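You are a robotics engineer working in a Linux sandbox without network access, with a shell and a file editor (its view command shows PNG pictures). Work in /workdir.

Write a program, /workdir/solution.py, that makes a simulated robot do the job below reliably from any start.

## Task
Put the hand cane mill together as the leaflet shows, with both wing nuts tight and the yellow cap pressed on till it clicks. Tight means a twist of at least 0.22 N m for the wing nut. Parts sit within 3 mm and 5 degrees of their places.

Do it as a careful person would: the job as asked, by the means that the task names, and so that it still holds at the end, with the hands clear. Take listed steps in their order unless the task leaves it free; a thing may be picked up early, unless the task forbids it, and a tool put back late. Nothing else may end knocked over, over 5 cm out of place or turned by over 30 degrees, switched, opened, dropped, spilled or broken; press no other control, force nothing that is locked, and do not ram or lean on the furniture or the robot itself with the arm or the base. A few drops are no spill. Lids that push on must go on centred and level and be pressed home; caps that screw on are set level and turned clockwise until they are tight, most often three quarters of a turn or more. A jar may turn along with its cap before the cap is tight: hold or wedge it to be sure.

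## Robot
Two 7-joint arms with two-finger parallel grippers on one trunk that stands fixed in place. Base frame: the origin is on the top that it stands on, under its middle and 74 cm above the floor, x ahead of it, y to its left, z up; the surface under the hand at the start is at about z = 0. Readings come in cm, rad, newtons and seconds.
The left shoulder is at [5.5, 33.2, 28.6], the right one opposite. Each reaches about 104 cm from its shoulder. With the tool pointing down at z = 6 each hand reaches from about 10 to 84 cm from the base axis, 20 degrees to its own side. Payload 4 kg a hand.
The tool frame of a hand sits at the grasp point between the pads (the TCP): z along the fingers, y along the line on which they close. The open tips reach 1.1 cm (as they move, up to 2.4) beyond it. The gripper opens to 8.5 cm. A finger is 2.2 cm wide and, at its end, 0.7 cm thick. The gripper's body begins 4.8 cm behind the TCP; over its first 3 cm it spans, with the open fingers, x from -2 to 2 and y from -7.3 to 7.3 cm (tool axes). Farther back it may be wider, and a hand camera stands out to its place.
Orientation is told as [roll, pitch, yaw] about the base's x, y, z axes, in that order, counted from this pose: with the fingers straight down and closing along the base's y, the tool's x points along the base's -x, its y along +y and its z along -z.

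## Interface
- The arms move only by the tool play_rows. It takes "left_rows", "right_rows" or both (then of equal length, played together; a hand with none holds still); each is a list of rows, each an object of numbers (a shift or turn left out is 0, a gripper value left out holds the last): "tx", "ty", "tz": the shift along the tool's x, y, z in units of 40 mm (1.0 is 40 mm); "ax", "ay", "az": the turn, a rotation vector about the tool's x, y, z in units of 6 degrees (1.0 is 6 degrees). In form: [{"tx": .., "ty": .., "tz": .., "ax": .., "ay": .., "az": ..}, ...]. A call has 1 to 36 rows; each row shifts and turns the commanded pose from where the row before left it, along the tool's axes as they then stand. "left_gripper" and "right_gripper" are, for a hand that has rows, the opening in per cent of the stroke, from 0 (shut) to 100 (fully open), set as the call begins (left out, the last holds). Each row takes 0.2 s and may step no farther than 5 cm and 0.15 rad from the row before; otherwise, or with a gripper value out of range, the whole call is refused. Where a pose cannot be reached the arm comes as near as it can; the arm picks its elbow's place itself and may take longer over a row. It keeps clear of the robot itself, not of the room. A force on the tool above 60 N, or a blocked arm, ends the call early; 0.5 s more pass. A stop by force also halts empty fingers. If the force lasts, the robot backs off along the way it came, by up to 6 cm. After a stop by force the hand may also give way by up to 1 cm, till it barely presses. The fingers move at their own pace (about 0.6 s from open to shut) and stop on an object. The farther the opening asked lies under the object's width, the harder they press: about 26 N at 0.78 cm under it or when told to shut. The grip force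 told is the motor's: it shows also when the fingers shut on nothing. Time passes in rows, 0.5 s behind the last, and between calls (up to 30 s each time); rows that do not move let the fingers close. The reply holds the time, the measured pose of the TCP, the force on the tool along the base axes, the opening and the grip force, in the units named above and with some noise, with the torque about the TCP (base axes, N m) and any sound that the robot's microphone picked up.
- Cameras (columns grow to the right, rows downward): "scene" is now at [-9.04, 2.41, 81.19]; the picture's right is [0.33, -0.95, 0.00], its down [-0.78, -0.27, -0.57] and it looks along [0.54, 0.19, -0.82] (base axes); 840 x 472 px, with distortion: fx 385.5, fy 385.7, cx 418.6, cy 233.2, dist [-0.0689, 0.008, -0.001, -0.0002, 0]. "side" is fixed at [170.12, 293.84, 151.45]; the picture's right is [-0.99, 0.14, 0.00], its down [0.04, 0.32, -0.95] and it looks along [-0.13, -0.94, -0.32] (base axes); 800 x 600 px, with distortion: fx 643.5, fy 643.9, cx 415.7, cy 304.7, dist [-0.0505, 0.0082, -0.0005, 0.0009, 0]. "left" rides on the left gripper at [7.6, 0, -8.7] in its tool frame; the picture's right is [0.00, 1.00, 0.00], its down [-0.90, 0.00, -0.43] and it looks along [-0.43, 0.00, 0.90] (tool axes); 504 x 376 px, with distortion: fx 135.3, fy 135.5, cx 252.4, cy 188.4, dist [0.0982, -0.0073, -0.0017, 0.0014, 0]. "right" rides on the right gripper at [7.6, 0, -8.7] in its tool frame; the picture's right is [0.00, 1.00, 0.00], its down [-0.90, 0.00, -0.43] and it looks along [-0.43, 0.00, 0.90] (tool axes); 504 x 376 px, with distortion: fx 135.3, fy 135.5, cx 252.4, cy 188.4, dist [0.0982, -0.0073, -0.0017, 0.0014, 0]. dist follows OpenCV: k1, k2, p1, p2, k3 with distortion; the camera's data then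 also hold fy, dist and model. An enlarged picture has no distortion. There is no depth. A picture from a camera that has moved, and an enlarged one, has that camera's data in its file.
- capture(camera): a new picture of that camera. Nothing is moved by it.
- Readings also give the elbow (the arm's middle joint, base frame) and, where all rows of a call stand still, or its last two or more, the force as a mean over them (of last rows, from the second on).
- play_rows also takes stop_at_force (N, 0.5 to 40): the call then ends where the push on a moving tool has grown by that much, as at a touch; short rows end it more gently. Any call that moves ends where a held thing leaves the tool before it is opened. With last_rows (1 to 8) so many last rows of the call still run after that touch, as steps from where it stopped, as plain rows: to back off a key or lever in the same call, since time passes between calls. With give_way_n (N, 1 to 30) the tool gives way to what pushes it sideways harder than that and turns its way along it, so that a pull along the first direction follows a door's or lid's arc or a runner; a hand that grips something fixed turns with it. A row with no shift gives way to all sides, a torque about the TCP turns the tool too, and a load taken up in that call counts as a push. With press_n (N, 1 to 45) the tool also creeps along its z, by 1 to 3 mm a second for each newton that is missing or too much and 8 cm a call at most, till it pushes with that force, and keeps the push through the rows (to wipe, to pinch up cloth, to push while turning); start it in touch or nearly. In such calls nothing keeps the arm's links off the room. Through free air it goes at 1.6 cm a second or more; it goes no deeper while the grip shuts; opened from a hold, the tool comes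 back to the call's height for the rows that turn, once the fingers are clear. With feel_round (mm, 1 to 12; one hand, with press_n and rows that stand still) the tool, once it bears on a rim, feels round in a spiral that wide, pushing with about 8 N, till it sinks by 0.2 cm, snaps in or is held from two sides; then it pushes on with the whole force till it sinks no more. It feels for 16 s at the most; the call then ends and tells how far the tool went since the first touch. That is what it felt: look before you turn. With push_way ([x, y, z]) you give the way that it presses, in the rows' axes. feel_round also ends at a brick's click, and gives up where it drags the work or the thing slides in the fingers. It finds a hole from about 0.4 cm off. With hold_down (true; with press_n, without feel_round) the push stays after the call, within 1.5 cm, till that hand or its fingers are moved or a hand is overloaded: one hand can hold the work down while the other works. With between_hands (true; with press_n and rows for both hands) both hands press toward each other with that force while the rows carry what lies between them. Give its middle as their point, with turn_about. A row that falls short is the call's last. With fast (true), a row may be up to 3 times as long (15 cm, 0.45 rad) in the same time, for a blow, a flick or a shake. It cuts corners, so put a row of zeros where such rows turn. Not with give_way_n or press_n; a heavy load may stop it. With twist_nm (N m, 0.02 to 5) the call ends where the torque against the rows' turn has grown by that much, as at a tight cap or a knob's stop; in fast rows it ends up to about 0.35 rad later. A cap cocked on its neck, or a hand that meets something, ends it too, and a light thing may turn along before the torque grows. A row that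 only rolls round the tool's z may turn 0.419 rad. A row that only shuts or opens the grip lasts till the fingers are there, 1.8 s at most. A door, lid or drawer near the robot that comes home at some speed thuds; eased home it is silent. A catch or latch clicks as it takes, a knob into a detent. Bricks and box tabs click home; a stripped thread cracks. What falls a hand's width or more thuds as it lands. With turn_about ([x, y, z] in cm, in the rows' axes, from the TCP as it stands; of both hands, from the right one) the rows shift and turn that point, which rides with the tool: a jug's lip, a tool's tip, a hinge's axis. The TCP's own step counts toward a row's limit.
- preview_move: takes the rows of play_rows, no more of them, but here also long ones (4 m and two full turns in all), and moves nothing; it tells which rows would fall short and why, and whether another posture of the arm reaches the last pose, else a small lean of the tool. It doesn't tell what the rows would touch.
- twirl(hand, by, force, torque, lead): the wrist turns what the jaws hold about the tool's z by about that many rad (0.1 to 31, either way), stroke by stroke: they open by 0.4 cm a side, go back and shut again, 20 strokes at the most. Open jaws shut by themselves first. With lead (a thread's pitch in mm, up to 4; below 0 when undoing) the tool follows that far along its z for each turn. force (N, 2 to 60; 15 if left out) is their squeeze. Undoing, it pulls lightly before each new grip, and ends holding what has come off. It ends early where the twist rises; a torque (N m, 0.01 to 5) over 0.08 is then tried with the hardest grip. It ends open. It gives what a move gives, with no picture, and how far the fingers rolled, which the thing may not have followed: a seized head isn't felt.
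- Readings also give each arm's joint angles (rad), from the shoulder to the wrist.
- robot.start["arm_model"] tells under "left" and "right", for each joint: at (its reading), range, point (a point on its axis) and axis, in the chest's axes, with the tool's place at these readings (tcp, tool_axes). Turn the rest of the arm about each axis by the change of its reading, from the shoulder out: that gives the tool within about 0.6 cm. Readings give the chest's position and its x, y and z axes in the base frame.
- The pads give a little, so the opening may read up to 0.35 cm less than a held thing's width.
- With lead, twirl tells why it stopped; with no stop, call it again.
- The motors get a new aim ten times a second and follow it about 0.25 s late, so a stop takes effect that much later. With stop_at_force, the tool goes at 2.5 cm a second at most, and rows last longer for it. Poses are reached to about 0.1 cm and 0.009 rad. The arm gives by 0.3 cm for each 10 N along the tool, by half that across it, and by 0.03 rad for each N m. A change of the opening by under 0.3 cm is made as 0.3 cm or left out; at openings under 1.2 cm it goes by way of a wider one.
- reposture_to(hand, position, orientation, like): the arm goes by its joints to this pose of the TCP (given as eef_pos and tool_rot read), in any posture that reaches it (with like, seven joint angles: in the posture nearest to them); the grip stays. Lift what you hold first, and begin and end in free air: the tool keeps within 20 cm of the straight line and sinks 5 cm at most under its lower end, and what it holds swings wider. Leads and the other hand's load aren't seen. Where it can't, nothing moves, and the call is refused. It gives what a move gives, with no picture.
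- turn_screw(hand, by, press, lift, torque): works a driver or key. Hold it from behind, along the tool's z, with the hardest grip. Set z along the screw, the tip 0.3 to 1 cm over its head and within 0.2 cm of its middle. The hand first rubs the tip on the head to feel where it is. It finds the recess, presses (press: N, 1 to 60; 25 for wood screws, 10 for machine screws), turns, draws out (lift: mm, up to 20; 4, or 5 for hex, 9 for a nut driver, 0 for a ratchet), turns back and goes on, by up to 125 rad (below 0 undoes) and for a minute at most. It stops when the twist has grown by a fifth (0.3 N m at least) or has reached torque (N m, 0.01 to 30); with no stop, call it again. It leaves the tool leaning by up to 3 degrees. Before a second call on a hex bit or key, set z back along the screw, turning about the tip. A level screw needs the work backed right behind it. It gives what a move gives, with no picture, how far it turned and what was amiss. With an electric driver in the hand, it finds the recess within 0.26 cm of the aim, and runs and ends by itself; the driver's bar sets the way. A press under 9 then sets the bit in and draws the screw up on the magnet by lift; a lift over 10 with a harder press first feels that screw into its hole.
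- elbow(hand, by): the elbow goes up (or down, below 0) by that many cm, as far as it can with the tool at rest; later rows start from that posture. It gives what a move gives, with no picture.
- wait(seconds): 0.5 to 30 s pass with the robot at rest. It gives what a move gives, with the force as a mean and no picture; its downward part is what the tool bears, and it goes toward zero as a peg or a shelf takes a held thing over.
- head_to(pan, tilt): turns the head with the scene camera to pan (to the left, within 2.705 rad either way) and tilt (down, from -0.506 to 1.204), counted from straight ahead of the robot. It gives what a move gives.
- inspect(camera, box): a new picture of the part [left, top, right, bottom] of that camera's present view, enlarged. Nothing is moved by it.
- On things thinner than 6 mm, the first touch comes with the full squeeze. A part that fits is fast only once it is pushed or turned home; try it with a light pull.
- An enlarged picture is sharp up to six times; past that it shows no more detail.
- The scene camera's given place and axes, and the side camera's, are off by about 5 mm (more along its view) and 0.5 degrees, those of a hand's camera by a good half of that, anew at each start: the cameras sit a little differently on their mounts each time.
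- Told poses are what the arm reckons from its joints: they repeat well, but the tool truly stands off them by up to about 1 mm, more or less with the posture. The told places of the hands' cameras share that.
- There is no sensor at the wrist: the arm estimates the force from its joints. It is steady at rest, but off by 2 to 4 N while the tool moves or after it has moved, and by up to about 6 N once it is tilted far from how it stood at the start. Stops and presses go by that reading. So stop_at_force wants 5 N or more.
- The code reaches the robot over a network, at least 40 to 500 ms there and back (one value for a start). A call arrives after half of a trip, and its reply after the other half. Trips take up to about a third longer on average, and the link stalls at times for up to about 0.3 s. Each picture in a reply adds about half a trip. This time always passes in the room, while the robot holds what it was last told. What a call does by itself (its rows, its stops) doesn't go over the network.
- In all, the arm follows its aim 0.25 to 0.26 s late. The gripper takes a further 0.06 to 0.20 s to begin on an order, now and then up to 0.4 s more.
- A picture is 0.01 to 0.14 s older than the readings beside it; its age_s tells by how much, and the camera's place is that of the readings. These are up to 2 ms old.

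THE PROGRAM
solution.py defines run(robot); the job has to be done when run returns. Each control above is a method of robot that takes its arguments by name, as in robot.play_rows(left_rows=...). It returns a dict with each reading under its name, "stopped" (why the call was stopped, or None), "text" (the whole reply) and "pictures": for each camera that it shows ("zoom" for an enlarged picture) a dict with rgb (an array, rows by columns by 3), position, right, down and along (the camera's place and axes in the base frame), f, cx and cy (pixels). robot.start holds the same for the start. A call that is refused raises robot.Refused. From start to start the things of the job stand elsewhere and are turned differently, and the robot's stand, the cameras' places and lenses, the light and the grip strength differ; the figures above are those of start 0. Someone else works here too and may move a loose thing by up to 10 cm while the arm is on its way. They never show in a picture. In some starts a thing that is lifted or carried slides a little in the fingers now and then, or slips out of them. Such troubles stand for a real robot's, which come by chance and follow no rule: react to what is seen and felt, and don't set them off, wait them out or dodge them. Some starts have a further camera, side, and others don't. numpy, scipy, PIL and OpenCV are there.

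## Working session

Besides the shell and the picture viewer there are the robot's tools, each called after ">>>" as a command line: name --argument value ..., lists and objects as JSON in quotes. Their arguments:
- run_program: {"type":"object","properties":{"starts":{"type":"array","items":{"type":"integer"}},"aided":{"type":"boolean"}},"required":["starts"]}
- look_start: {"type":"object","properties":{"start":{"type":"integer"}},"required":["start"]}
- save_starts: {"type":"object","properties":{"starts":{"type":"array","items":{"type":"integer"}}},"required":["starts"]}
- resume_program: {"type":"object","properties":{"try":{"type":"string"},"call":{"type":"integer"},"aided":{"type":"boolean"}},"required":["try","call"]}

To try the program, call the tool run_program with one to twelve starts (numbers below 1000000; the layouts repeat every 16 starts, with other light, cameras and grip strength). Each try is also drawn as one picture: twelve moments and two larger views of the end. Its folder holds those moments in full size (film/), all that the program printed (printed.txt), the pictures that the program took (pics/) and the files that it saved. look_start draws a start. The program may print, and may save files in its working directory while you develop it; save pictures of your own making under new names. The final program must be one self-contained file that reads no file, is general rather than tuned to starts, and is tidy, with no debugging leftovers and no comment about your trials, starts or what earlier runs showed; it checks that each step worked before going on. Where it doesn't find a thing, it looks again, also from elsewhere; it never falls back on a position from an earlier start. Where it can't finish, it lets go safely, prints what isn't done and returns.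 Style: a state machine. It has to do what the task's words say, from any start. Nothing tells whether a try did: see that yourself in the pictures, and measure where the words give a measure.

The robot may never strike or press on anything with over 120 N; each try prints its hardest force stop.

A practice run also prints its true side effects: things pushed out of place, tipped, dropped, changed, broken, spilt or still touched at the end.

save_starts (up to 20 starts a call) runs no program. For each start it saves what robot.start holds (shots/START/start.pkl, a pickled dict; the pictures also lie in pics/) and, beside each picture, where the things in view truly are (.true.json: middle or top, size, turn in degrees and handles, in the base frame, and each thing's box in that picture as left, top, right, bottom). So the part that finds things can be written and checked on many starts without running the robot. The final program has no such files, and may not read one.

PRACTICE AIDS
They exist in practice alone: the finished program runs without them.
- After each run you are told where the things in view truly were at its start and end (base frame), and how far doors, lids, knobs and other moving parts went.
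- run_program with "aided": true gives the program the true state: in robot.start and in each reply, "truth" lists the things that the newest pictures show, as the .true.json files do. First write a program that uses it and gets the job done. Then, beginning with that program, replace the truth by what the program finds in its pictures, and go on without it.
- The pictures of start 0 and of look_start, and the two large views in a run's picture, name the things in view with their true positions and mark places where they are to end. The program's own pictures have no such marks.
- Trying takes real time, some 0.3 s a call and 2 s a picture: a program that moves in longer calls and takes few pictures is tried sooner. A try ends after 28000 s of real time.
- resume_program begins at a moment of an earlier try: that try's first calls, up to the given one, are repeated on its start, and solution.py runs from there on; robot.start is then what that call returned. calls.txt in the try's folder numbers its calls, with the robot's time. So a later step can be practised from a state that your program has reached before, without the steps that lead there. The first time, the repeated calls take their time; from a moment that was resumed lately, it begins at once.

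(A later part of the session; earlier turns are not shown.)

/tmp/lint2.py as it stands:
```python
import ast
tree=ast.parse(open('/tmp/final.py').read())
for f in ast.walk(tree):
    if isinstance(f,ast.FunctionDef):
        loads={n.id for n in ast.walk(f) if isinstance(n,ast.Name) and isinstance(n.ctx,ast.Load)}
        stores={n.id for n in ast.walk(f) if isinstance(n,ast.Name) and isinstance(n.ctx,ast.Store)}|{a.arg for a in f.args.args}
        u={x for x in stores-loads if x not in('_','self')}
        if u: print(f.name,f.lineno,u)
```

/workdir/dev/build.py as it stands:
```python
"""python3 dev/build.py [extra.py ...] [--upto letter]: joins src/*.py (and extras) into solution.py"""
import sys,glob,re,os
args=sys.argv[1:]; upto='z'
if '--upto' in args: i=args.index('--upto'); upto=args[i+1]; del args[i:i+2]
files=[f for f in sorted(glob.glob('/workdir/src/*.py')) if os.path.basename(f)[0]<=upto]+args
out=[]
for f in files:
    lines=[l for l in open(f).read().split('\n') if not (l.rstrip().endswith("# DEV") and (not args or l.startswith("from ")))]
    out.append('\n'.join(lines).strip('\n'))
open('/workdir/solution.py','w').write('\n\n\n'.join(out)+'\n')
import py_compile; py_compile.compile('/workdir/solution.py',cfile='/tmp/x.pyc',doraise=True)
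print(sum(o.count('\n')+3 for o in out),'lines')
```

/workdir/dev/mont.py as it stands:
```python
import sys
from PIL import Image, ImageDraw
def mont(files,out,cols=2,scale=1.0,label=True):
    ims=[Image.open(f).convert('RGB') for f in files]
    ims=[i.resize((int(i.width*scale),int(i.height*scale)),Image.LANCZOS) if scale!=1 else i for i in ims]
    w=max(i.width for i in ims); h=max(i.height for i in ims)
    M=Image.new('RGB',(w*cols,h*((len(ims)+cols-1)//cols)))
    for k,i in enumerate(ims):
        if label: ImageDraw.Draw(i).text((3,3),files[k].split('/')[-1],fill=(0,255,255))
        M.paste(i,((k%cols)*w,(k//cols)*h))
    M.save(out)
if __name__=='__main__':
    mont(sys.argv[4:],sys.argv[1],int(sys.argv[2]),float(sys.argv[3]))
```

```bash
cd /workdir && python3 dev/build.py && cp solution.py /tmp/final.py && python3 /tmp/lint2.py; python3 /tmp/lint.py | grep -v "unused local"; wc solution.py; cp solution.py dev/final_090.py; diff dev/final_087.py solution.py
```

```text
2241 lines
undefined set()
unused globals {'run'}
unread attrs set()
triple blanks []
  2239  14698 119040 solution.py
1157c1157
<         self.top = None  # the outline of what is known to be table, once it has been looked over
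---
>         self.workplace = self.top = None  # outlines of where the things stood at first, and of all that is known to be table
1169,1170c1169,1172
<         feet = np.vstack([apply(self.base.pose, rectangle(25, 20, 0)), *(thing.corners for thing in self.things)])
<         self.top = cv2.convexHull(feet[feet[:, 2] < 1.0, :2].astype(np.float32))[:, 0]
---
>         """There is table under and between all that stands on it, the robot's feet included."""
>         things = np.vstack([apply(self.base.pose, rectangle(25, 20, 0)), *(thing.corners for thing in self.things)])
>         everything = np.vstack([things, *(pose[:3, 3] for _, pose in self.robot)])
>         self.workplace, self.top = (cv2.convexHull(np.float32(feet[feet[:, 2] < 1.0, :2]))[:, 0] for feet in (things, everything))
1298c1300,1301
<     stops += [(shift(*spot) @ pose, rest) for spot in relief.free_spots(world.top) for rest in rests for pose in kind.turns(rest, PI / 4)]
---
>     spots = relief.free_spots(world.workplace)
>     stops += [(shift(*spot) @ pose, rest) for spot in spots for rest in rests for pose in kind.turns(rest, PI / 4)]
1300c1303,1304
<     stops = [(pose, rest) for (pose, rest), free in zip(stops, clear) if free and not world.overhang(apply(pose, kind.cloud[::10]))]
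---
>     leeway = 0.6 * world.overhang(apply(thing.pose, kind.cloud[::10])) if len(nudges) else 0.0
>     stops = [(pose, rest) for (pose, rest), free in zip(stops, clear) if free and world.overhang(apply(pose, kind.cloud[::10])) <= leeway]
```

>>> run_program --starts '[167,168,169,170,171,172]'

```text
start 167: the program ran to its end; ended at 1400 s after 593 calls; force stops 0; side effects: none; picture: runs/090_start167/film.png
truly, at the start (base frame, cm): flanged bush middle [39.8, 5.1, 1.3], turned 81.0 degrees; flanged bush middle [39.1, -2.1, 1.3], turned -174.0 degrees; flanged bush middle [50.9, -10.4, 1.3], turned -167.0 degrees; flanged bush middle [18.2, 11.8, 1.3], turned -176.0 degrees; flanged bush middle [45.4, 14.0, 1.3], turned -89.0 degrees; flanged bush middle [8.2, 8.7, 1.3], turned -26.0 degrees; short-shaft roller middle [47.9, 5.2, 7.7], turned -144.0 degrees; gear middle [20.6, 26.4, 1.2], turned -95.0 degrees; long-shaft roller middle [41.1, -8.8, 9.4], turned 83.0 degrees; gear middle [40.2, 55.9, 1.2], turned 179.0 degrees; short-shaft roller middle [35.4, -20.3, 7.7], turned -88.0 degrees; gear middle [26.9, 43.9, 1.2], turned -58.0 degrees; bearing plate middle [45.8, 34.8, 0.7], turned 68.0 degrees; crank middle [44.8, 72.9, 3.9], turned 72.0 degrees; cane guide middle [29.3, 69.1, 4.5], turned -78.0 degrees; wing nut middle [33.5, 79.3, 0.7], turned 24.0 degrees
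truly, at the end (base frame, cm): flanged bush middle [30.0, 25.1, 15.6], turned -22.0 degrees; flanged bush middle [30.1, 30.6, 4.6], turned -22.0 degrees; flanged bush middle [30.0, 25.0, 4.6], turned -179.0 degrees; flanged bush middle [30.0, 19.5, 15.6], turned 167.0 degrees; flanged bush middle [30.0, 19.5, 4.6], turned 157.0 degrees; short-shaft roller middle [30.1, 19.5, 11.5], turned -46.0 degrees; gear middle [30.0, 25.1, 18.0], turned -83.0 degrees; long-shaft roller middle [30.0, 25.1, 13.2], turned 150.0 degrees; gear middle [30.1, 19.5, 18.0], turned 6.0 degrees; short-shaft roller middle [30.0, 30.6, 11.5], turned -82.0 degrees; gear middle [30.0, 30.6, 18.0], turned -90.0 degrees; bearing plate middle [30.1, 25.0, 14.9], turned -90.0 degrees; crank middle [30.0, 30.8, 22.9], turned 90.0 degrees; cane guide middle [34.5, 22.2, 7.7], turned 90.0 degrees; wing nut middle [30.0, 12.5, 16.8], turned -115.0 degrees; wing nut middle [30.0, 37.5, 16.8], turned -83.0 degrees
The mill is put together.

start 168: the program ran to its end; ended at 1530 s after 670 calls; force stops 0; side effects: none; picture: runs/090_start168/film.png
truly, at the start (base frame, cm): flanged bush middle [44.2, 8.4, 1.3], turned 131.0 degrees; flanged bush middle [57.0, 6.7, 1.3], turned -16.0 degrees; flanged bush middle [44.0, -18.4, 1.3], turned -79.0 degrees; flanged bush middle [19.7, 21.2, 1.3], turned -118.0 degrees; flanged bush middle [57.4, -26.0, 1.3], turned -153.0 degrees; flanged bush middle [34.1, -30.0, 1.3], turned 95.0 degrees; short-shaft roller middle [30.5, 13.1, 2.6], turned 6.0 degrees; gear middle [45.9, 59.8, 1.2], turned 82.0 degrees; long-shaft roller middle [28.1, 26.0, 9.4], turned -109.0 degrees; gear middle [15.6, 34.4, 1.2], turned -93.0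 degrees; short-shaft roller middle [50.7, -7.9, 7.7], turned 138.0 degrees; gear middle [37.0, 62.0, 1.2], turned 42.0 degrees; bearing plate middle [54.4, 25.0, 0.7], turned 92.0 degrees; crank middle [60.7, 70.3, 3.9], turned -104.0 degrees; cane guide middle [34.9, 53.9, 4.5], turned 98.0 degrees; wing nut middle [57.1, 43.3, 0.7], turned -28.0 degrees
truly, at the end (base frame, cm): flanged bush middle [40.0, 25.0, 4.6], turned 163.0 degrees; flanged bush middle [40.0, 30.6, 4.6], turned -153.0 degrees; flanged bush middle [40.0, 19.6, 4.6], turned 172.0 degrees; flanged bush middle [40.0, 25.1, 15.6], turned -157.0 degrees; flanged bush middle [40.0, 19.6, 15.6], turned 22.0 degrees; short-shaft roller middle [40.0, 30.6, 11.5], turned -22.0 degrees; gear middle [40.0, 25.1, 18.0], turned -83.0 degrees; long-shaft roller middle [40.0, 25.0, 13.2], turned 30.0 degrees; gear middle [40.0, 30.6, 18.0], turned -30.0 degrees; short-shaft roller middle [40.1, 19.5, 11.5], turned -120.0 degrees; gear middle [40.1, 19.6, 18.0], turned 174.0 degrees; bearing plate middle [39.9, 25.1, 14.9], turned -90.0 degrees; crank middle [39.9, 30.8, 22.9], turned 90.0 degrees; cane guide middle [44.5, 22.3, 7.7], turned 90.0 degrees; wing nut middle [40.0, 37.5, 16.8], turned -85.0 degrees; wing nut middle [40.0, 12.5, 16.8], turned -144.0 degrees
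The mill is put together.

start 169: the program ran to its end; ended at 1439 s after 650 calls; force stops 0; side effects: none; picture: runs/090_start169/film.png
truly, at the start (base frame, cm): flanged bush middle [62.5, 34.2, 1.3], turned -30.0 degrees; flanged bush middle [49.8, -14.3, 1.3], turned 102.0 degrees; flanged bush middle [21.2, 20.1, 1.3], turned -139.0 degrees; flanged bush middle [61.6, 17.8, 1.3], turned 126.0 degrees; flanged bush middle [54.0, -8.5, 1.3], turned -154.0 degrees; flanged bush middle [18.4, -21.6, 1.3], turned -158.0 degrees; short-shaft roller middle [50.1, 3.8, 2.6], turned 93.0 degrees; gear middle [29.1, 24.9, 1.2], turned 165.0 degrees; long-shaft roller middle [24.3, 8.6, 9.4], turned 34.0 degrees; gear middle [59.2, 44.2, 1.2], turned -12.0 degrees; short-shaft roller middle [42.6, -3.7, 7.7], turned -89.0 degrees; gear middle [29.8, 74.6, 1.2], turned -78.0 degrees; bearing plate middle [53.3, 21.5, 0.7], turned -84.0 degrees; crank middle [28.6, 47.6, 3.9], turned -71.0 degrees; cane guide middle [41.6, 56.3, 4.5], turned 60.0 degrees; wing nut middle [43.4, 75.9, 0.7], turned 99.0 degrees
truly, at the end (base frame, cm): flanged bush middle [39.9, 30.6, 4.6], turned 17.0 degrees; flanged bush middle [40.1, 19.5, 4.6], turned -52.0 degrees; flanged bush middle [40.0, 19.5, 15.6], turned -167.0 degrees; flanged bush middle [40.1, 24.9, 4.6], turned -72.0 degrees; flanged bush middle [40.1, 24.9, 15.6], turned -113.0 degrees; short-shaft roller middle [39.9, 30.6, 11.5], turned 171.0 degrees; gear middle [39.9, 30.6, 18.0], turned -17.0 degrees; long-shaft roller middle [40.1, 24.9, 13.2], turned 150.0 degrees; gear middle [40.1, 25.0, 18.0], turned -145.0 degrees; short-shaft roller middle [40.1, 19.5, 11.5], turned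 -1.0 degrees; gear middle [40.1, 19.5, 18.0], turned 174.0 degrees; bearing plate middle [40.0, 25.0, 14.9], turned 90.0 degrees; crank middle [40.1, 30.7, 22.9], turned 90.0 degrees; cane guide middle [44.5, 22.3, 7.7], turned 90.0 degrees; wing nut middle [40.0, 37.5, 16.8], turned -82.0 degrees; wing nut middle [40.0, 12.5, 16.8], turned 61.0 degrees
Setback: the bush is not where it was
Setback: the wing nut lies another way
Setback: the wing nut does not lift freely
Setback: the left arm was stopped in row 11 (left hand): the held thing left the tool; the commanded pose is now the measured one
Setback: the wing nut has turned in the fingers
Setback: the wing nut has turned in the fingers
The mill is put together.

start 170: the program ran to its end; ended at 1558 s after 659 calls; force stops 0; side effects: none; picture: runs/090_start170/film.png
truly, at the start (base frame, cm): flanged bush middle [53.6, -13.0, 1.3], turned 103.0 degrees; flanged bush middle [54.2, 23.8, 1.3], turned 172.0 degrees; flanged bush middle [47.5, -23.7, 1.3], turned 90.0 degrees; flanged bush middle [33.9, -26.7, 1.3], turned 131.0 degrees; flanged bush middle [58.5, -3.9, 1.3], turned -67.0 degrees; flanged bush middle [60.9, -16.2, 1.3], turned 54.0 degrees; short-shaft roller middle [46.1, -8.9, 7.7], turned -5.0 degrees; gear middle [48.3, 62.6, 1.2], turned -24.0 degrees; long-shaft roller middle [51.0, 1.8, 9.4], turned -8.0 degrees; gear middle [47.8, 44.2, 1.2], turned 76.0 degrees; short-shaft roller middle [50.7, 11.5, 7.7], turned 47.0 degrees; gear middle [57.9, 40.8, 1.2], turned 49.0 degrees; bearing plate middle [22.1, 23.7, 0.7], turned -119.0 degrees; crank middle [31.6, 47.2, 3.9], turned -177.0 degrees; cane guide middle [61.1, 66.7, 4.5], turned -104.0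 degrees; wing nut middle [43.3, 51.3, 0.7], turned 9.0 degrees
truly, at the end (base frame, cm): flanged bush middle [40.0, 30.5, 4.6], turned 122.0 degrees; flanged bush middle [40.0, 30.5, 15.6], turned 171.0 degrees; flanged bush middle [40.0, 19.5, 4.6], turned 67.0 degrees; flanged bush middle [40.0, 19.5, 15.6], turned -143.0 degrees; flanged bush middle [40.0, 24.9, 4.6], turned -47.0 degrees; flanged bush middle [40.0, 24.9, 15.6], turned -112.0 degrees; short-shaft roller middle [40.0, 30.5, 11.5], turned 123.0 degrees; gear middle [40.0, 19.5, 18.0], turned -54.0 degrees; long-shaft roller middle [40.0, 24.9, 13.2], turned 93.0 degrees; gear middle [40.0, 30.5, 18.0], turned 114.0 degrees; short-shaft roller middle [40.0, 19.5, 11.5], turned 120.0 degrees; gear middle [40.0, 24.9, 18.0], turned -78.0 degrees; bearing plate middle [40.0, 25.0, 14.9], turned 90.0 degrees; crank middle [39.7, 30.5, 22.9], turned 93.0 degrees; cane guide middle [44.5, 22.2, 7.7], turned 90.0 degrees; wing nut middle [40.0, 12.5, 16.8], turned -112.0 degrees
Setback: the bush is not in the fingers
Setback: the crank is not in the fingers
Setback: the crank is not in the fingers
The mill is put together.

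start 171: the program ran to its end; ended at 1553 s after 674 calls; force stops 0; side effects: none; picture: runs/090_start171/film.png
truly, at the start (base frame, cm): flanged bush middle [40.8, -15.5, 1.3], turned -111.0 degrees; flanged bush middle [30.8, 32.7, 1.3], turned -104.0 degrees; flanged bush middle [36.4, -7.6, 1.3], turned 23.0 degrees; flanged bush middle [37.3, -21.1, 1.3], turned 5.0 degrees; flanged bush middle [40.1, 7.6, 1.3], turned -146.0 degrees; flanged bush middle [26.7, 7.7, 1.3], turned -75.0 degrees; short-shaft roller middle [25.2, -18.5, 2.6], turned 75.0 degrees; gear middle [37.0, 49.1, 1.2], turned 165.0 degrees; long-shaft roller middle [31.7, -7.9, 2.6], turned -126.0 degrees; gear middle [20.0, 63.7, 1.2], turned 154.0 degrees; short-shaft roller middle [6.7, 18.5, 7.7], turned -147.0 degrees; gear middle [24.5, 79.5, 1.2], turned 175.0 degrees; bearing plate middle [36.5, 25.0, 0.7], turned 90.0 degrees; crank middle [20.6, 46.6, 3.9], turned -68.0 degrees; cane guide middle [9.8, 65.7, 4.5], turned 159.0 degrees; wing nut middle [28.4, 45.9, 0.7], turned -78.0 degrees
truly, at the end (base frame, cm): flanged bush middle [20.0, 24.9, 4.6], turned -90.0 degrees; flanged bush middle [20.1, 30.5, 4.6], turned -110.0 degrees; flanged bush middle [20.1, 24.9, 15.6], turned -69.0 degrees; flanged bush middle [20.0, 19.4, 4.6], turned 50.0 degrees; flanged bush middle [20.1, 30.5, 15.6], turned 126.0 degrees; flanged bush middle [20.0, 19.4, 15.6], turned -68.0 degrees; short-shaft roller middle [20.1, 30.5, 11.5], turned -45.0 degrees; gear middle [20.1, 30.5, 18.0], turned 126.0 degrees; long-shaft roller middle [20.1, 24.9, 13.2], turned 149.0 degrees; gear middle [20.0, 19.4, 18.0], turned -41.0 degrees; short-shaft roller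 middle [20.0, 19.4, 11.5], turned -153.0 degrees; gear middle [20.1, 24.9, 18.0], turned -25.0 degrees; bearing plate middle [20.0, 25.0, 14.9], turned 90.0 degrees; crank middle [20.2, 30.6, 22.9], turned 89.0 degrees; cane guide middle [24.5, 22.2, 7.7], turned 90.0 degrees; wing nut middle [20.0, 37.5, 16.8], turned 92.0 degrees
The mill is put together.

start 172: the program ran to its end; ended at 1588 s after 671 calls; force stops 0; side effects: none; picture: runs/090_start172/film.png
truly, at the start (base frame, cm): flanged bush middle [29.4, 20.6, 1.3], turned -41.0 degrees; flanged bush middle [20.0, 11.6, 1.3], turned -86.0 degrees; flanged bush middle [54.7, -13.3, 1.3], turned -122.0 degrees; flanged bush middle [59.0, 7.0, 1.3], turned -105.0 degrees; flanged bush middle [49.2, -4.0, 1.3], turned 31.0 degrees; flanged bush middle [33.4, -27.9, 1.3], turned 58.0 degrees; short-shaft roller middle [26.7, 12.9, 2.6], turned 176.0 degrees; gear middle [29.8, 31.2, 1.2], turned -32.0 degrees; long-shaft roller middle [47.5, 4.2, 9.4], turned 77.0 degrees; gear middle [33.3, 47.8, 1.2], turned 96.0 degrees; short-shaft roller middle [41.5, -9.2, 7.7], turned 120.0 degrees; gear middle [26.7, 67.0, 1.2], turned -91.0 degrees; bearing plate middle [57.2, 27.5, 0.7], turned 85.0 degrees; crank middle [55.5, 68.4, 3.9], turned -68.0 degrees; cane guide middle [41.5, 47.8, 4.5], turned -69.0 degrees; wing nut middle [41.9, 79.2, 0.7], turned 179.0 degrees
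truly, at the end (base frame, cm): flanged bush middle [39.9, 30.4, 15.6], turned 8.0 degrees; flanged bush middle [40.0, 19.5, 15.6], turned -147.0 degrees; flanged bush middle [40.0, 30.4, 4.6], turned 106.0 degrees; flanged bush middle [40.1, 24.9, 4.6], turned -114.0 degrees; flanged bush middle [40.1, 24.9, 15.5], turned 67.0 degrees; flanged bush middle [40.0, 19.5, 4.6], turned 67.0 degrees; short-shaft roller middle [40.0, 30.4, 11.5], turned -117.0 degrees; gear middle [40.0, 30.4, 18.0], turned -6.0 degrees; long-shaft roller middle [40.1, 24.9, 13.2], turned -150.0 degrees; gear middle [40.0, 19.5, 18.0], turned 30.0 degrees; short-shaft roller middle [40.0, 19.5, 11.5], turned -150.0 degrees; gear middle [40.1, 24.9, 18.0], turned -144.0 degrees; bearing plate middle [40.0, 25.0, 14.9], turned 90.0 degrees; crank middle [40.1, 30.6, 22.9], turned 90.0 degrees; cane guide middle [44.5, 22.2, 7.7], turned -90.0 degrees; wing nut middle [40.0, 37.5, 16.8], turned -117.0 degrees
The mill is put together.
```

```bash
cd /workdir && cat dev/last.sh && bash dev/last.sh runs/090_* && ls runs/090_start170 && tail -5 runs/090_start170/calls.txt
```

```text
#!/bin/bash
# last.sh RUN...: the last hand-camera picture of each try
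F=""; for d in "$@"; do f=$(ls $d/pics/*_zoom.png | awk -F/ '{split($NF,a,"_"); print a[1]+0, $0}' | sort -n | tail -1 | cut -d' ' -f2); n=/tmp/last_$(basename $d).png; cp $f $n; F="$F $n"; done
python3 /workdir/dev/mont.py /tmp/last.png 3 0.8 $F
calls.txt
film
film.png
pics
printed.txt
solution.py
655 1550.3 s play_rows
656 1551.6 s play_rows
657 1551.8 s inspect
658 1557.2 s play_rows
659 1558.4 s play_rows
```

View /tmp/last.png

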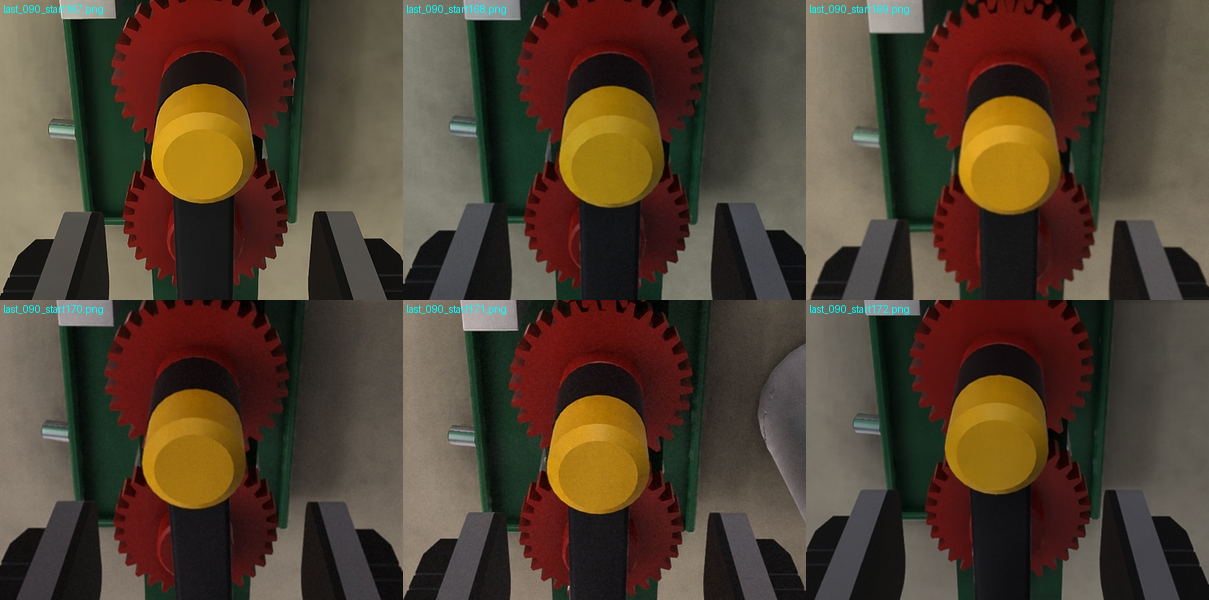

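>>> run_program --starts '[173,174,175,176,177,178]'

```text
start 173: the program ran to its end; ended at 1491 s after 635 calls; force stops 0; side effects: none; picture: runs/091_start173/film.png
truly, at the start (base frame, cm): flanged bush middle [54.8, 11.6, 1.3], turned 86.0 degrees; flanged bush middle [16.4, 5.5, 1.3], turned -89.0 degrees; flanged bush middle [27.1, 13.8, 1.3], turned 49.0 degrees; flanged bush middle [46.3, -13.3, 1.3], turned -74.0 degrees; flanged bush middle [54.6, -1.9, 1.3], turned -173.0 degrees; flanged bush middle [55.2, -16.4, 1.3], turned 154.0 degrees; short-shaft roller middle [23.5, -33.1, 7.7], turned -30.0 degrees; gear middle [46.8, 66.5, 1.2], turned -164.0 degrees; long-shaft roller middle [51.3, -30.3, 9.4], turned 179.0 degrees; gear middle [18.6, 16.6, 1.2], turned -31.0 degrees; short-shaft roller middle [38.9, -5.4, 2.6], turned -86.0 degrees; gear middle [54.3, 53.7, 1.2], turned 139.0 degrees; bearing plate middle [46.9, 15.0, 0.7], turned 89.0 degrees; crank middle [34.4, 46.4, 3.9], turned -174.0 degrees; cane guide middle [34.8, 61.2, 4.5], turned -53.0 degrees; wing nut middle [34.6, 54.1, 0.7], turned -132.0 degrees
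truly, at the end (base frame, cm): flanged bush middle [35.0, 14.5, 4.6], turned -165.0 degrees; flanged bush middle [35.0, 14.5, 15.6], turned -90.0 degrees; flanged bush middle [35.0, 25.6, 15.6], turned 154.0 degrees; flanged bush middle [35.0, 25.5, 4.6], turned 0.0 degrees; flanged bush middle [35.0, 19.9, 4.6], turned -127.0 degrees; flanged bush middle [35.0, 20.0, 15.6], turned -147.0 degrees; short-shaft roller middle [35.0, 14.5, 11.5], turned -106.0 degrees; gear middle [35.0, 14.5, 18.0], turned 5.0 degrees; long-shaft roller middle [35.0, 20.0, 13.2], turned -90.0 degrees; gear middle [35.0, 25.6, 18.0], turned 102.0 degrees; short-shaft roller middle [35.0, 25.6, 11.5], turned -10.0 degrees; gear middle [34.9, 20.0, 18.0], turned 33.0 degrees; bearing plate middle [35.0, 20.0, 14.9], turned -90.0 degrees; crank middle [35.0, 25.8, 22.9], turned 90.0 degrees; cane guide middle [39.5, 17.3, 7.7], turned 90.0 degrees; wing nut middle [35.0, 7.5, 16.8], turned -115.0 degrees
Setback: the plate has moved
The mill is put together.

start 174: the program ran to its end; ended at 1688 s after 620 calls; force stops 0; side effects: none; picture: runs/091_start174/film.png
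truly, at the start (base frame, cm): flanged bush middle [44.1, -10.8, 1.3], turned -37.0 degrees; flanged bush middle [20.7, -23.4, 1.3], turned 9.0 degrees; flanged bush middle [8.4, 17.5, 1.3], turned 164.0 degrees; flanged bush middle [41.4, 31.6, 1.3], turned -88.0 degrees; flanged bush middle [34.5, -2.7, 1.3], turned 61.0 degrees; flanged bush middle [18.8, 16.3, 1.3], turned -159.0 degrees; short-shaft roller middle [48.1, -2.7, 7.7], turned 19.0 degrees; gear middle [18.9, 26.9, 1.2], turned -131.0 degrees; long-shaft roller middle [36.4, -11.2, 9.4], turned 49.0 degrees; gear middle [39.3, 53.0, 1.2], turned 178.0 degrees; short-shaft roller middle [36.3, -25.3, 7.7], turned -43.0 degrees; gear middle [25.7, 58.9, 1.2], turned 77.0 degrees; bearing plate middle [50.3, 21.2, 0.7], turned 87.0 degrees; crank middle [42.6, 72.0, 3.9], turned -165.0 degrees; cane guide middle [41.5, 40.2, 4.5], turned -7.0 degrees; wing nut middle [44.9, 53.9, 0.7], turned -79.0 degrees
truly, at the end (base frame, cm): flanged bush middle [30.0, 25.1, 15.6], turned -156.0 degrees; flanged bush middle [30.0, 25.0, 4.6], turned -39.0 degrees; flanged bush middle [30.0, 19.6, 15.6], turned -98.0 degrees; flanged bush middle [30.0, 19.5, 4.6], turned -44.0 degrees; flanged bush middle [30.0, 30.5, 4.6], turned 141.0 degrees; short-shaft roller middle [30.0, 19.6, 11.5], turned 14.0 degrees; gear middle [30.0, 25.1, 18.0], turned 157.0 degrees; long-shaft roller middle [30.0, 25.0, 13.2], turned 90.0 degrees; gear middle [30.0, 30.6, 18.0], turned 150.0 degrees; short-shaft roller middle [30.0, 30.6, 11.5], turned -29.0 degrees; gear middle [30.0, 19.6, 18.0], turned -114.0 degrees; bearing plate middle [30.0, 25.1, 14.9], turned 90.0 degrees; crank middle [29.9, 30.8, 22.9], turned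 90.0 degrees; cane guide middle [34.5, 22.3, 7.7], turned -90.0 degrees; wing nut middle [30.0, 37.5, 16.8], turned -87.0 degrees; wing nut middle [30.0, 12.5, 16.8], turned 126.0 degrees
Setback: the wing nut is not where it was
The mill is put together.

start 175: the program ran to its end; ended at 1562 s after 631 calls; force stops 0; side effects: none; picture: runs/091_start175/film.png
truly, at the start (base frame, cm): flanged bush middle [48.2, -14.5, 1.3], turned 11.0 degrees; flanged bush middle [21.1, 18.5, 1.3], turned -120.0 degrees; flanged bush middle [51.7, -2.4, 1.3], turned -50.0 degrees; flanged bush middle [39.7, -23.3, 1.3], turned 46.0 degrees; flanged bush middle [37.1, 6.6, 1.3], turned -61.0 degrees; flanged bush middle [41.8, 15.0, 1.3], turned -85.0 degrees; short-shaft roller middle [40.3, -10.8, 7.7], turned 62.0 degrees; gear middle [43.5, 55.7, 1.2], turned -152.0 degrees; long-shaft roller middle [12.0, -23.4, 9.4], turned 66.0 degrees; gear middle [18.0, 35.2, 1.2], turned -135.0 degrees; short-shaft roller middle [12.2, 23.8, 7.7], turned -105.0 degrees; gear middle [17.7, 52.6, 1.2], turned 129.0 degrees; bearing plate middle [48.8, 26.7, 0.7], turned 91.0 degrees; crank middle [22.3, 68.1, 3.9], turned 105.0 degrees; cane guide middle [43.1, 72.2, 4.5], turned -156.0 degrees; wing nut middle [33.8, 66.8, 0.7], turned 43.0 degrees
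truly, at the end (base frame, cm): flanged bush middle [30.1, 30.5, 4.6], turned -60.0 degrees; flanged bush middle [30.1, 30.5, 15.6], turned -38.0 degrees; flanged bush middle [30.1, 19.5, 4.6], turned 17.0 degrees; flanged bush middle [30.1, 19.5, 15.6], turned -8.0 degrees; flanged bush middle [30.1, 24.9, 4.6], turned -143.0 degrees; short-shaft roller middle [30.1, 19.5, 11.5], turned 123.0 degrees; gear middle [29.9, 25.0, 18.0], turned -85.0 degrees; long-shaft roller middle [30.0, 25.0, 13.2], turned 30.0 degrees; gear middle [30.0, 30.5, 18.0], turned -150.0 degrees; short-shaft roller middle [30.1, 30.5, 11.5], turned 30.0 degrees; gear middle [30.1, 19.5, 18.0], turned -66.0 degrees; bearing plate middle [30.1, 25.0, 14.9], turned 90.0 degrees; crank middle [29.9, 30.7, 22.9], turned 90.0 degrees; cane guide middle [34.5, 22.2, 7.7], turned 90.0 degrees; wing nut middle [30.0, 12.5, 16.8], turned 63.0 degrees; wing nut middle [30.0, 37.5, 16.8], turned 123.0 degrees
The mill is put together.

start 176: the program ran to its end; ended at 1766 s after 783 calls; force stops 0; side effects: none; picture: runs/091_start176/film.png
truly, at the start (base frame, cm): flanged bush middle [50.0, 9.6, 1.3], turned 90.0 degrees; flanged bush middle [52.0, 2.1, 1.3], turned -7.0 degrees; flanged bush middle [61.3, -17.1, 1.3], turned 77.0 degrees; flanged bush middle [59.4, 11.9, 1.3], turned 27.0 degrees; flanged bush middle [56.0, -8.6, 1.3], turned 155.0 degrees; flanged bush middle [54.8, -12.9, 1.3], turned -75.0 degrees; short-shaft roller middle [28.8, 17.4, 7.7], turned -63.0 degrees; gear middle [59.6, 39.8, 1.2], turned 71.0 degrees; long-shaft roller middle [20.5, 19.5, 9.4], turned 99.0 degrees; gear middle [29.5, 37.2, 1.2], turned 6.0 degrees; short-shaft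 roller middle [43.8, -14.6, 2.6], turned -98.0 degrees; gear middle [35.5, 59.5, 1.2], turned 158.0 degrees; bearing plate middle [51.4, 31.7, 0.7], turned 94.0 degrees; crank middle [53.2, 69.4, 3.9], turned 132.0 degrees; cane guide middle [50.1, 60.0, 4.5], turned 171.0 degrees; wing nut middle [41.2, 44.0, 0.7], turned -136.0 degrees
truly, at the end (base frame, cm): flanged bush middle [40.1, 19.4, 15.6], turned 64.0 degrees; flanged bush middle [39.9, 25.0, 4.6], turned 15.0 degrees; flanged bush middle [40.0, 30.5, 4.6], turned 53.0 degrees; flanged bush middle [40.1, 19.4, 4.6], turned 156.0 degrees; flanged bush middle [40.0, 30.5, 15.6], turned 98.0 degrees; flanged bush middle [40.0, 25.0, 15.6], turned -72.0 degrees; short-shaft roller middle [40.1, 19.4, 11.5], turned 75.0 degrees; gear middle [40.0, 25.1, 18.0], turned -142.0 degrees; long-shaft roller middle [40.0, 25.0, 13.2], turned 30.0 degrees; gear middle [40.0, 30.5, 18.0], turned -18.0 degrees; short-shaft roller middle [40.0, 30.5, 11.5], turned -10.0 degrees; gear middle [40.1, 19.4, 18.0], turned -54.0 degrees; bearing plate middle [40.0, 25.0, 14.9], turned 90.0 degrees; crank middle [40.0, 30.7, 22.9], turned 90.0 degrees; cane guide middle [44.6, 22.2, 7.7], turned 90.0 degrees; wing nut middle [40.0, 37.5, 16.8], turned -85.0 degrees
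Setback: the left arm was stopped in row 12 (left hand): the held thing left the tool; the commanded pose is now the measured one
Setback: the bush is not in the fingers
Setback: the wing nut is not in the fingers
Setback: the wing nut has turned in the fingers
Setback: the wing nut has turned in the fingers
Setback: the wing nut lies another way
The mill is put together.

start 177: the program ran to its end; ended at 1688 s after 735 calls; force stops 0; side effects: none; picture: runs/091_start177/film.png
truly, at the start (base frame, cm): flanged bush middle [23.2, -32.0, 1.3], turned -171.0 degrees; flanged bush middle [33.4, -20.5, 1.3], turned 101.0 degrees; flanged bush middle [29.2, -5.2, 1.3], turned -36.0 degrees; flanged bush middle [13.3, -23.3, 1.3], turned 6.0 degrees; flanged bush middle [15.9, 5.4, 1.3], turned 118.0 degrees; flanged bush middle [23.4, -27.9, 1.3], turned -86.0 degrees; short-shaft roller middle [17.0, 18.7, 7.7], turned 111.0 degrees; gear middle [54.7, 4.4, 1.2], turned -128.0 degrees; long-shaft roller middle [44.9, -6.2, 9.4], turned -173.0 degrees; gear middle [70.0, 17.2, 1.2], turned 131.0 degrees; short-shaft roller middle [25.9, -18.1, 2.6], turned -126.0 degrees; gear middle [57.2, 49.9, 1.2], turned 84.0 degrees; bearing plate middle [40.1, 24.7, 0.7], turned -139.0 degrees; crank middle [64.1, 43.6, 3.9], turned -112.0 degrees; cane guide middle [54.9, 37.6, 4.5], turned 140.0 degrees; wing nut middle [87.6, 33.4, 0.7], turned 39.0 degrees
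truly, at the end (base frame, cm): flanged bush middle [35.0, 6.7, 4.6], turned 132.0 degrees; flanged bush middle [38.8, 10.6, 15.6], turned 109.0 degrees; flanged bush middle [42.9, 14.6, 4.6], turned -21.0 degrees; flanged bush middle [35.1, 6.7, 15.6], turned 52.0 degrees; flanged bush middle [38.9, 10.5, 4.6], turned 109.0 degrees; flanged bush middle [42.9, 14.5, 15.6], turned 172.0 degrees; short-shaft roller middle [35.1, 6.7, 11.5], turned 29.0 degrees; gear middle [38.8, 10.7, 18.0], turned -74.0 degrees; long-shaft roller middle [38.8, 10.6, 13.2], turned -14.0 degrees; gear middle [35.1, 6.7, 18.0], turned 141.0 degrees; short-shaft roller middle [42.9, 14.6, 11.5], turned 19.0 degrees; gear middle [42.9, 14.6, 18.0], turned 141.0 degrees; bearing plate middle [39.0, 10.6, 14.9], turned -135.0 degrees; crank middle [42.8, 14.9, 22.8], turned 46.0 degrees; cane guide middle [40.1, 5.5, 7.7], turned -135.0 degrees; wing nut middle [47.7, 19.5, 16.9], turned 53.0 degrees
Setback: the left arm was stopped in row 7 (left hand): the held thing left the tool; the commanded pose is now the measured one
Setback: the left arm was stopped in row 14 (left hand): the held thing left the tool; the commanded pose is now the measured one
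Setback: the gear is not where it was
Setback: the crank is not in the fingers
The mill is put together.

start 178: the program ran to its end; ended at 1477 s after 612 calls; force stops 0; side effects: none; picture: runs/091_start178/film.png
truly, at the start (base frame, cm): flanged bush middle [43.4, 4.9, 1.3], turned -1.0 degrees; flanged bush middle [59.6, -23.6, 1.3], turned 90.0 degrees; flanged bush middle [47.0, -13.2, 1.3], turned -23.0 degrees; flanged bush middle [31.0, 23.9, 1.3], turned 165.0 degrees; flanged bush middle [49.9, 6.8, 1.3], turned -32.0 degrees; flanged bush middle [36.5, -25.5, 1.3], turned 127.0 degrees; short-shaft roller middle [20.2, 5.2, 7.7], turned 170.0 degrees; gear middle [32.9, 46.6, 1.2], turned 70.0 degrees; long-shaft roller middle [51.7, -21.8, 9.4], turned -81.0 degrees; gear middle [42.2, 49.8, 1.2], turned -49.0 degrees; short-shaft roller middle [54.9, -12.8, 7.7], turned 96.0 degrees; gear middle [56.5, 32.4, 1.2], turned -57.0 degrees; bearing plate middle [57.1, 9.1, 0.7], turned -94.0 degrees; crank middle [56.1, 61.8, 3.9], turned 30.0 degrees; cane guide middle [22.1, 25.1, 4.5], turned 47.0 degrees; wing nut middle [50.0, 53.2, 0.7], turned 113.0 degrees
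truly, at the end (base frame, cm): flanged bush middle [40.0, 19.5, 15.6], turned 89.0 degrees; flanged bush middle [40.0, 30.5, 4.6], turned 1.0 degrees; flanged bush middle [40.0, 25.1, 15.6], turned 167.0 degrees; flanged bush middle [40.0, 30.5, 15.6], turned -112.0 degrees; flanged bush middle [40.0, 25.0, 4.6], turned -40.0 degrees; flanged bush middle [40.1, 19.4, 4.6], turned 124.0 degrees; short-shaft roller middle [40.0, 30.5, 11.5], turned -120.0 degrees; gear middle [40.0, 30.5, 18.0], turned 54.0 degrees; long-shaft roller middle [40.0, 25.1, 13.2], turned -149.0 degrees; gear middle [40.1, 19.4, 18.0], turned 115.0 degrees; short-shaft roller middle [40.1, 19.4, 11.5], turned 123.0 degrees; gear middle [40.0, 25.1, 18.0], turned -89.0 degrees; bearing plate middle [40.0, 25.0, 14.9], turned 90.0 degrees; crank middle [39.9, 30.9, 22.8], turned 91.0 degrees; cane guide middle [44.5, 22.3, 7.7], turned -90.0 degrees; wing nut middle [40.0, 37.5, 16.8], turned -87.0 degrees
Setback: the bush is not where it was
The mill is put together.
```

```bash
cd /workdir && bash dev/last.sh runs/091_* && cmp solution.py runs/091_start178/solution.py && cmp solution.py runs/090_start167/solution.py && echo same; ls runs/091_start177/film; grep -n -i "click\|twist\|TIGHT" solution.py | head -40
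```

```text
same
00_0s.png
01_36s.png
02_115s.png
03_166s.png
04_280s.png
05_391s.png
06_604s.png
07_842s.png
08_1044s.png
09_1229s.png
10_1517s.png
11_1688s.png
674:            way, twist = pose[:3, 3] - here[:3, 3], rotvec(inverse(here) @ pose)
675:            count = max(1, math.ceil(max(np.linalg.norm(way) / pace, np.linalg.norm(twist) / min(TURN_PACE, pace / 12))))
678:                values = [*step / 4.0, *np.degrees(twist / count) / 6.0]
680:                here = here @ shift(*step) @ turn(*twist / count)
717:    def twisted(self):
724:    def untwist(self):
1487:        """Brings the hand to the goal. An arm that has twisted itself is put right when its hand is empty, or if it strays."""
1489:            if again or arm.twisted and not load:
1491:                arm.untwist()
1492:            if self.cross(arm, goal, opening, load) and (again or load or not arm.twisted):
1708:TIGHT = 0.45  # N m, with room for the arm's error of reckoning
1932:        """Starts the held wing nut on its thread and turns it by half turns till it twice resists the twist.
1953:            stopped = arm.circle([min(angle - PI, -0.8)], stud, 0.1, twist_nm=TIGHT)
1961:        raise Setback("the wing nut does not get tight")
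1963:    def clicked(self):
1964:        return any("snap" in sound or "click" in sound for sound in self.link.sounds)
1967:        """Presses on the cap's top with shut fingers, a little harder each time, till it clicks."""
1972:        while not self.clicked() and arm.reading("contact_force")[2] - idle < HARDEST_PRESS and arm.pose[2, 3] > top[2, 3] - 2.0:
2143:        return {NUT: self.tighten, CRANK: self.square_up}.get(self.seat.kind, self.release)
2149:    def tighten(self):
2158:        if not self.rig.clicked():
2163:        """Counts the part as seated if it shows at its place. A wing nut has been felt to be tight."""
2171:        if kind is CAP and not self.rig.clicked():
2172:            raise Setback("the cap has not clicked")
2201:            return self.tighten
```

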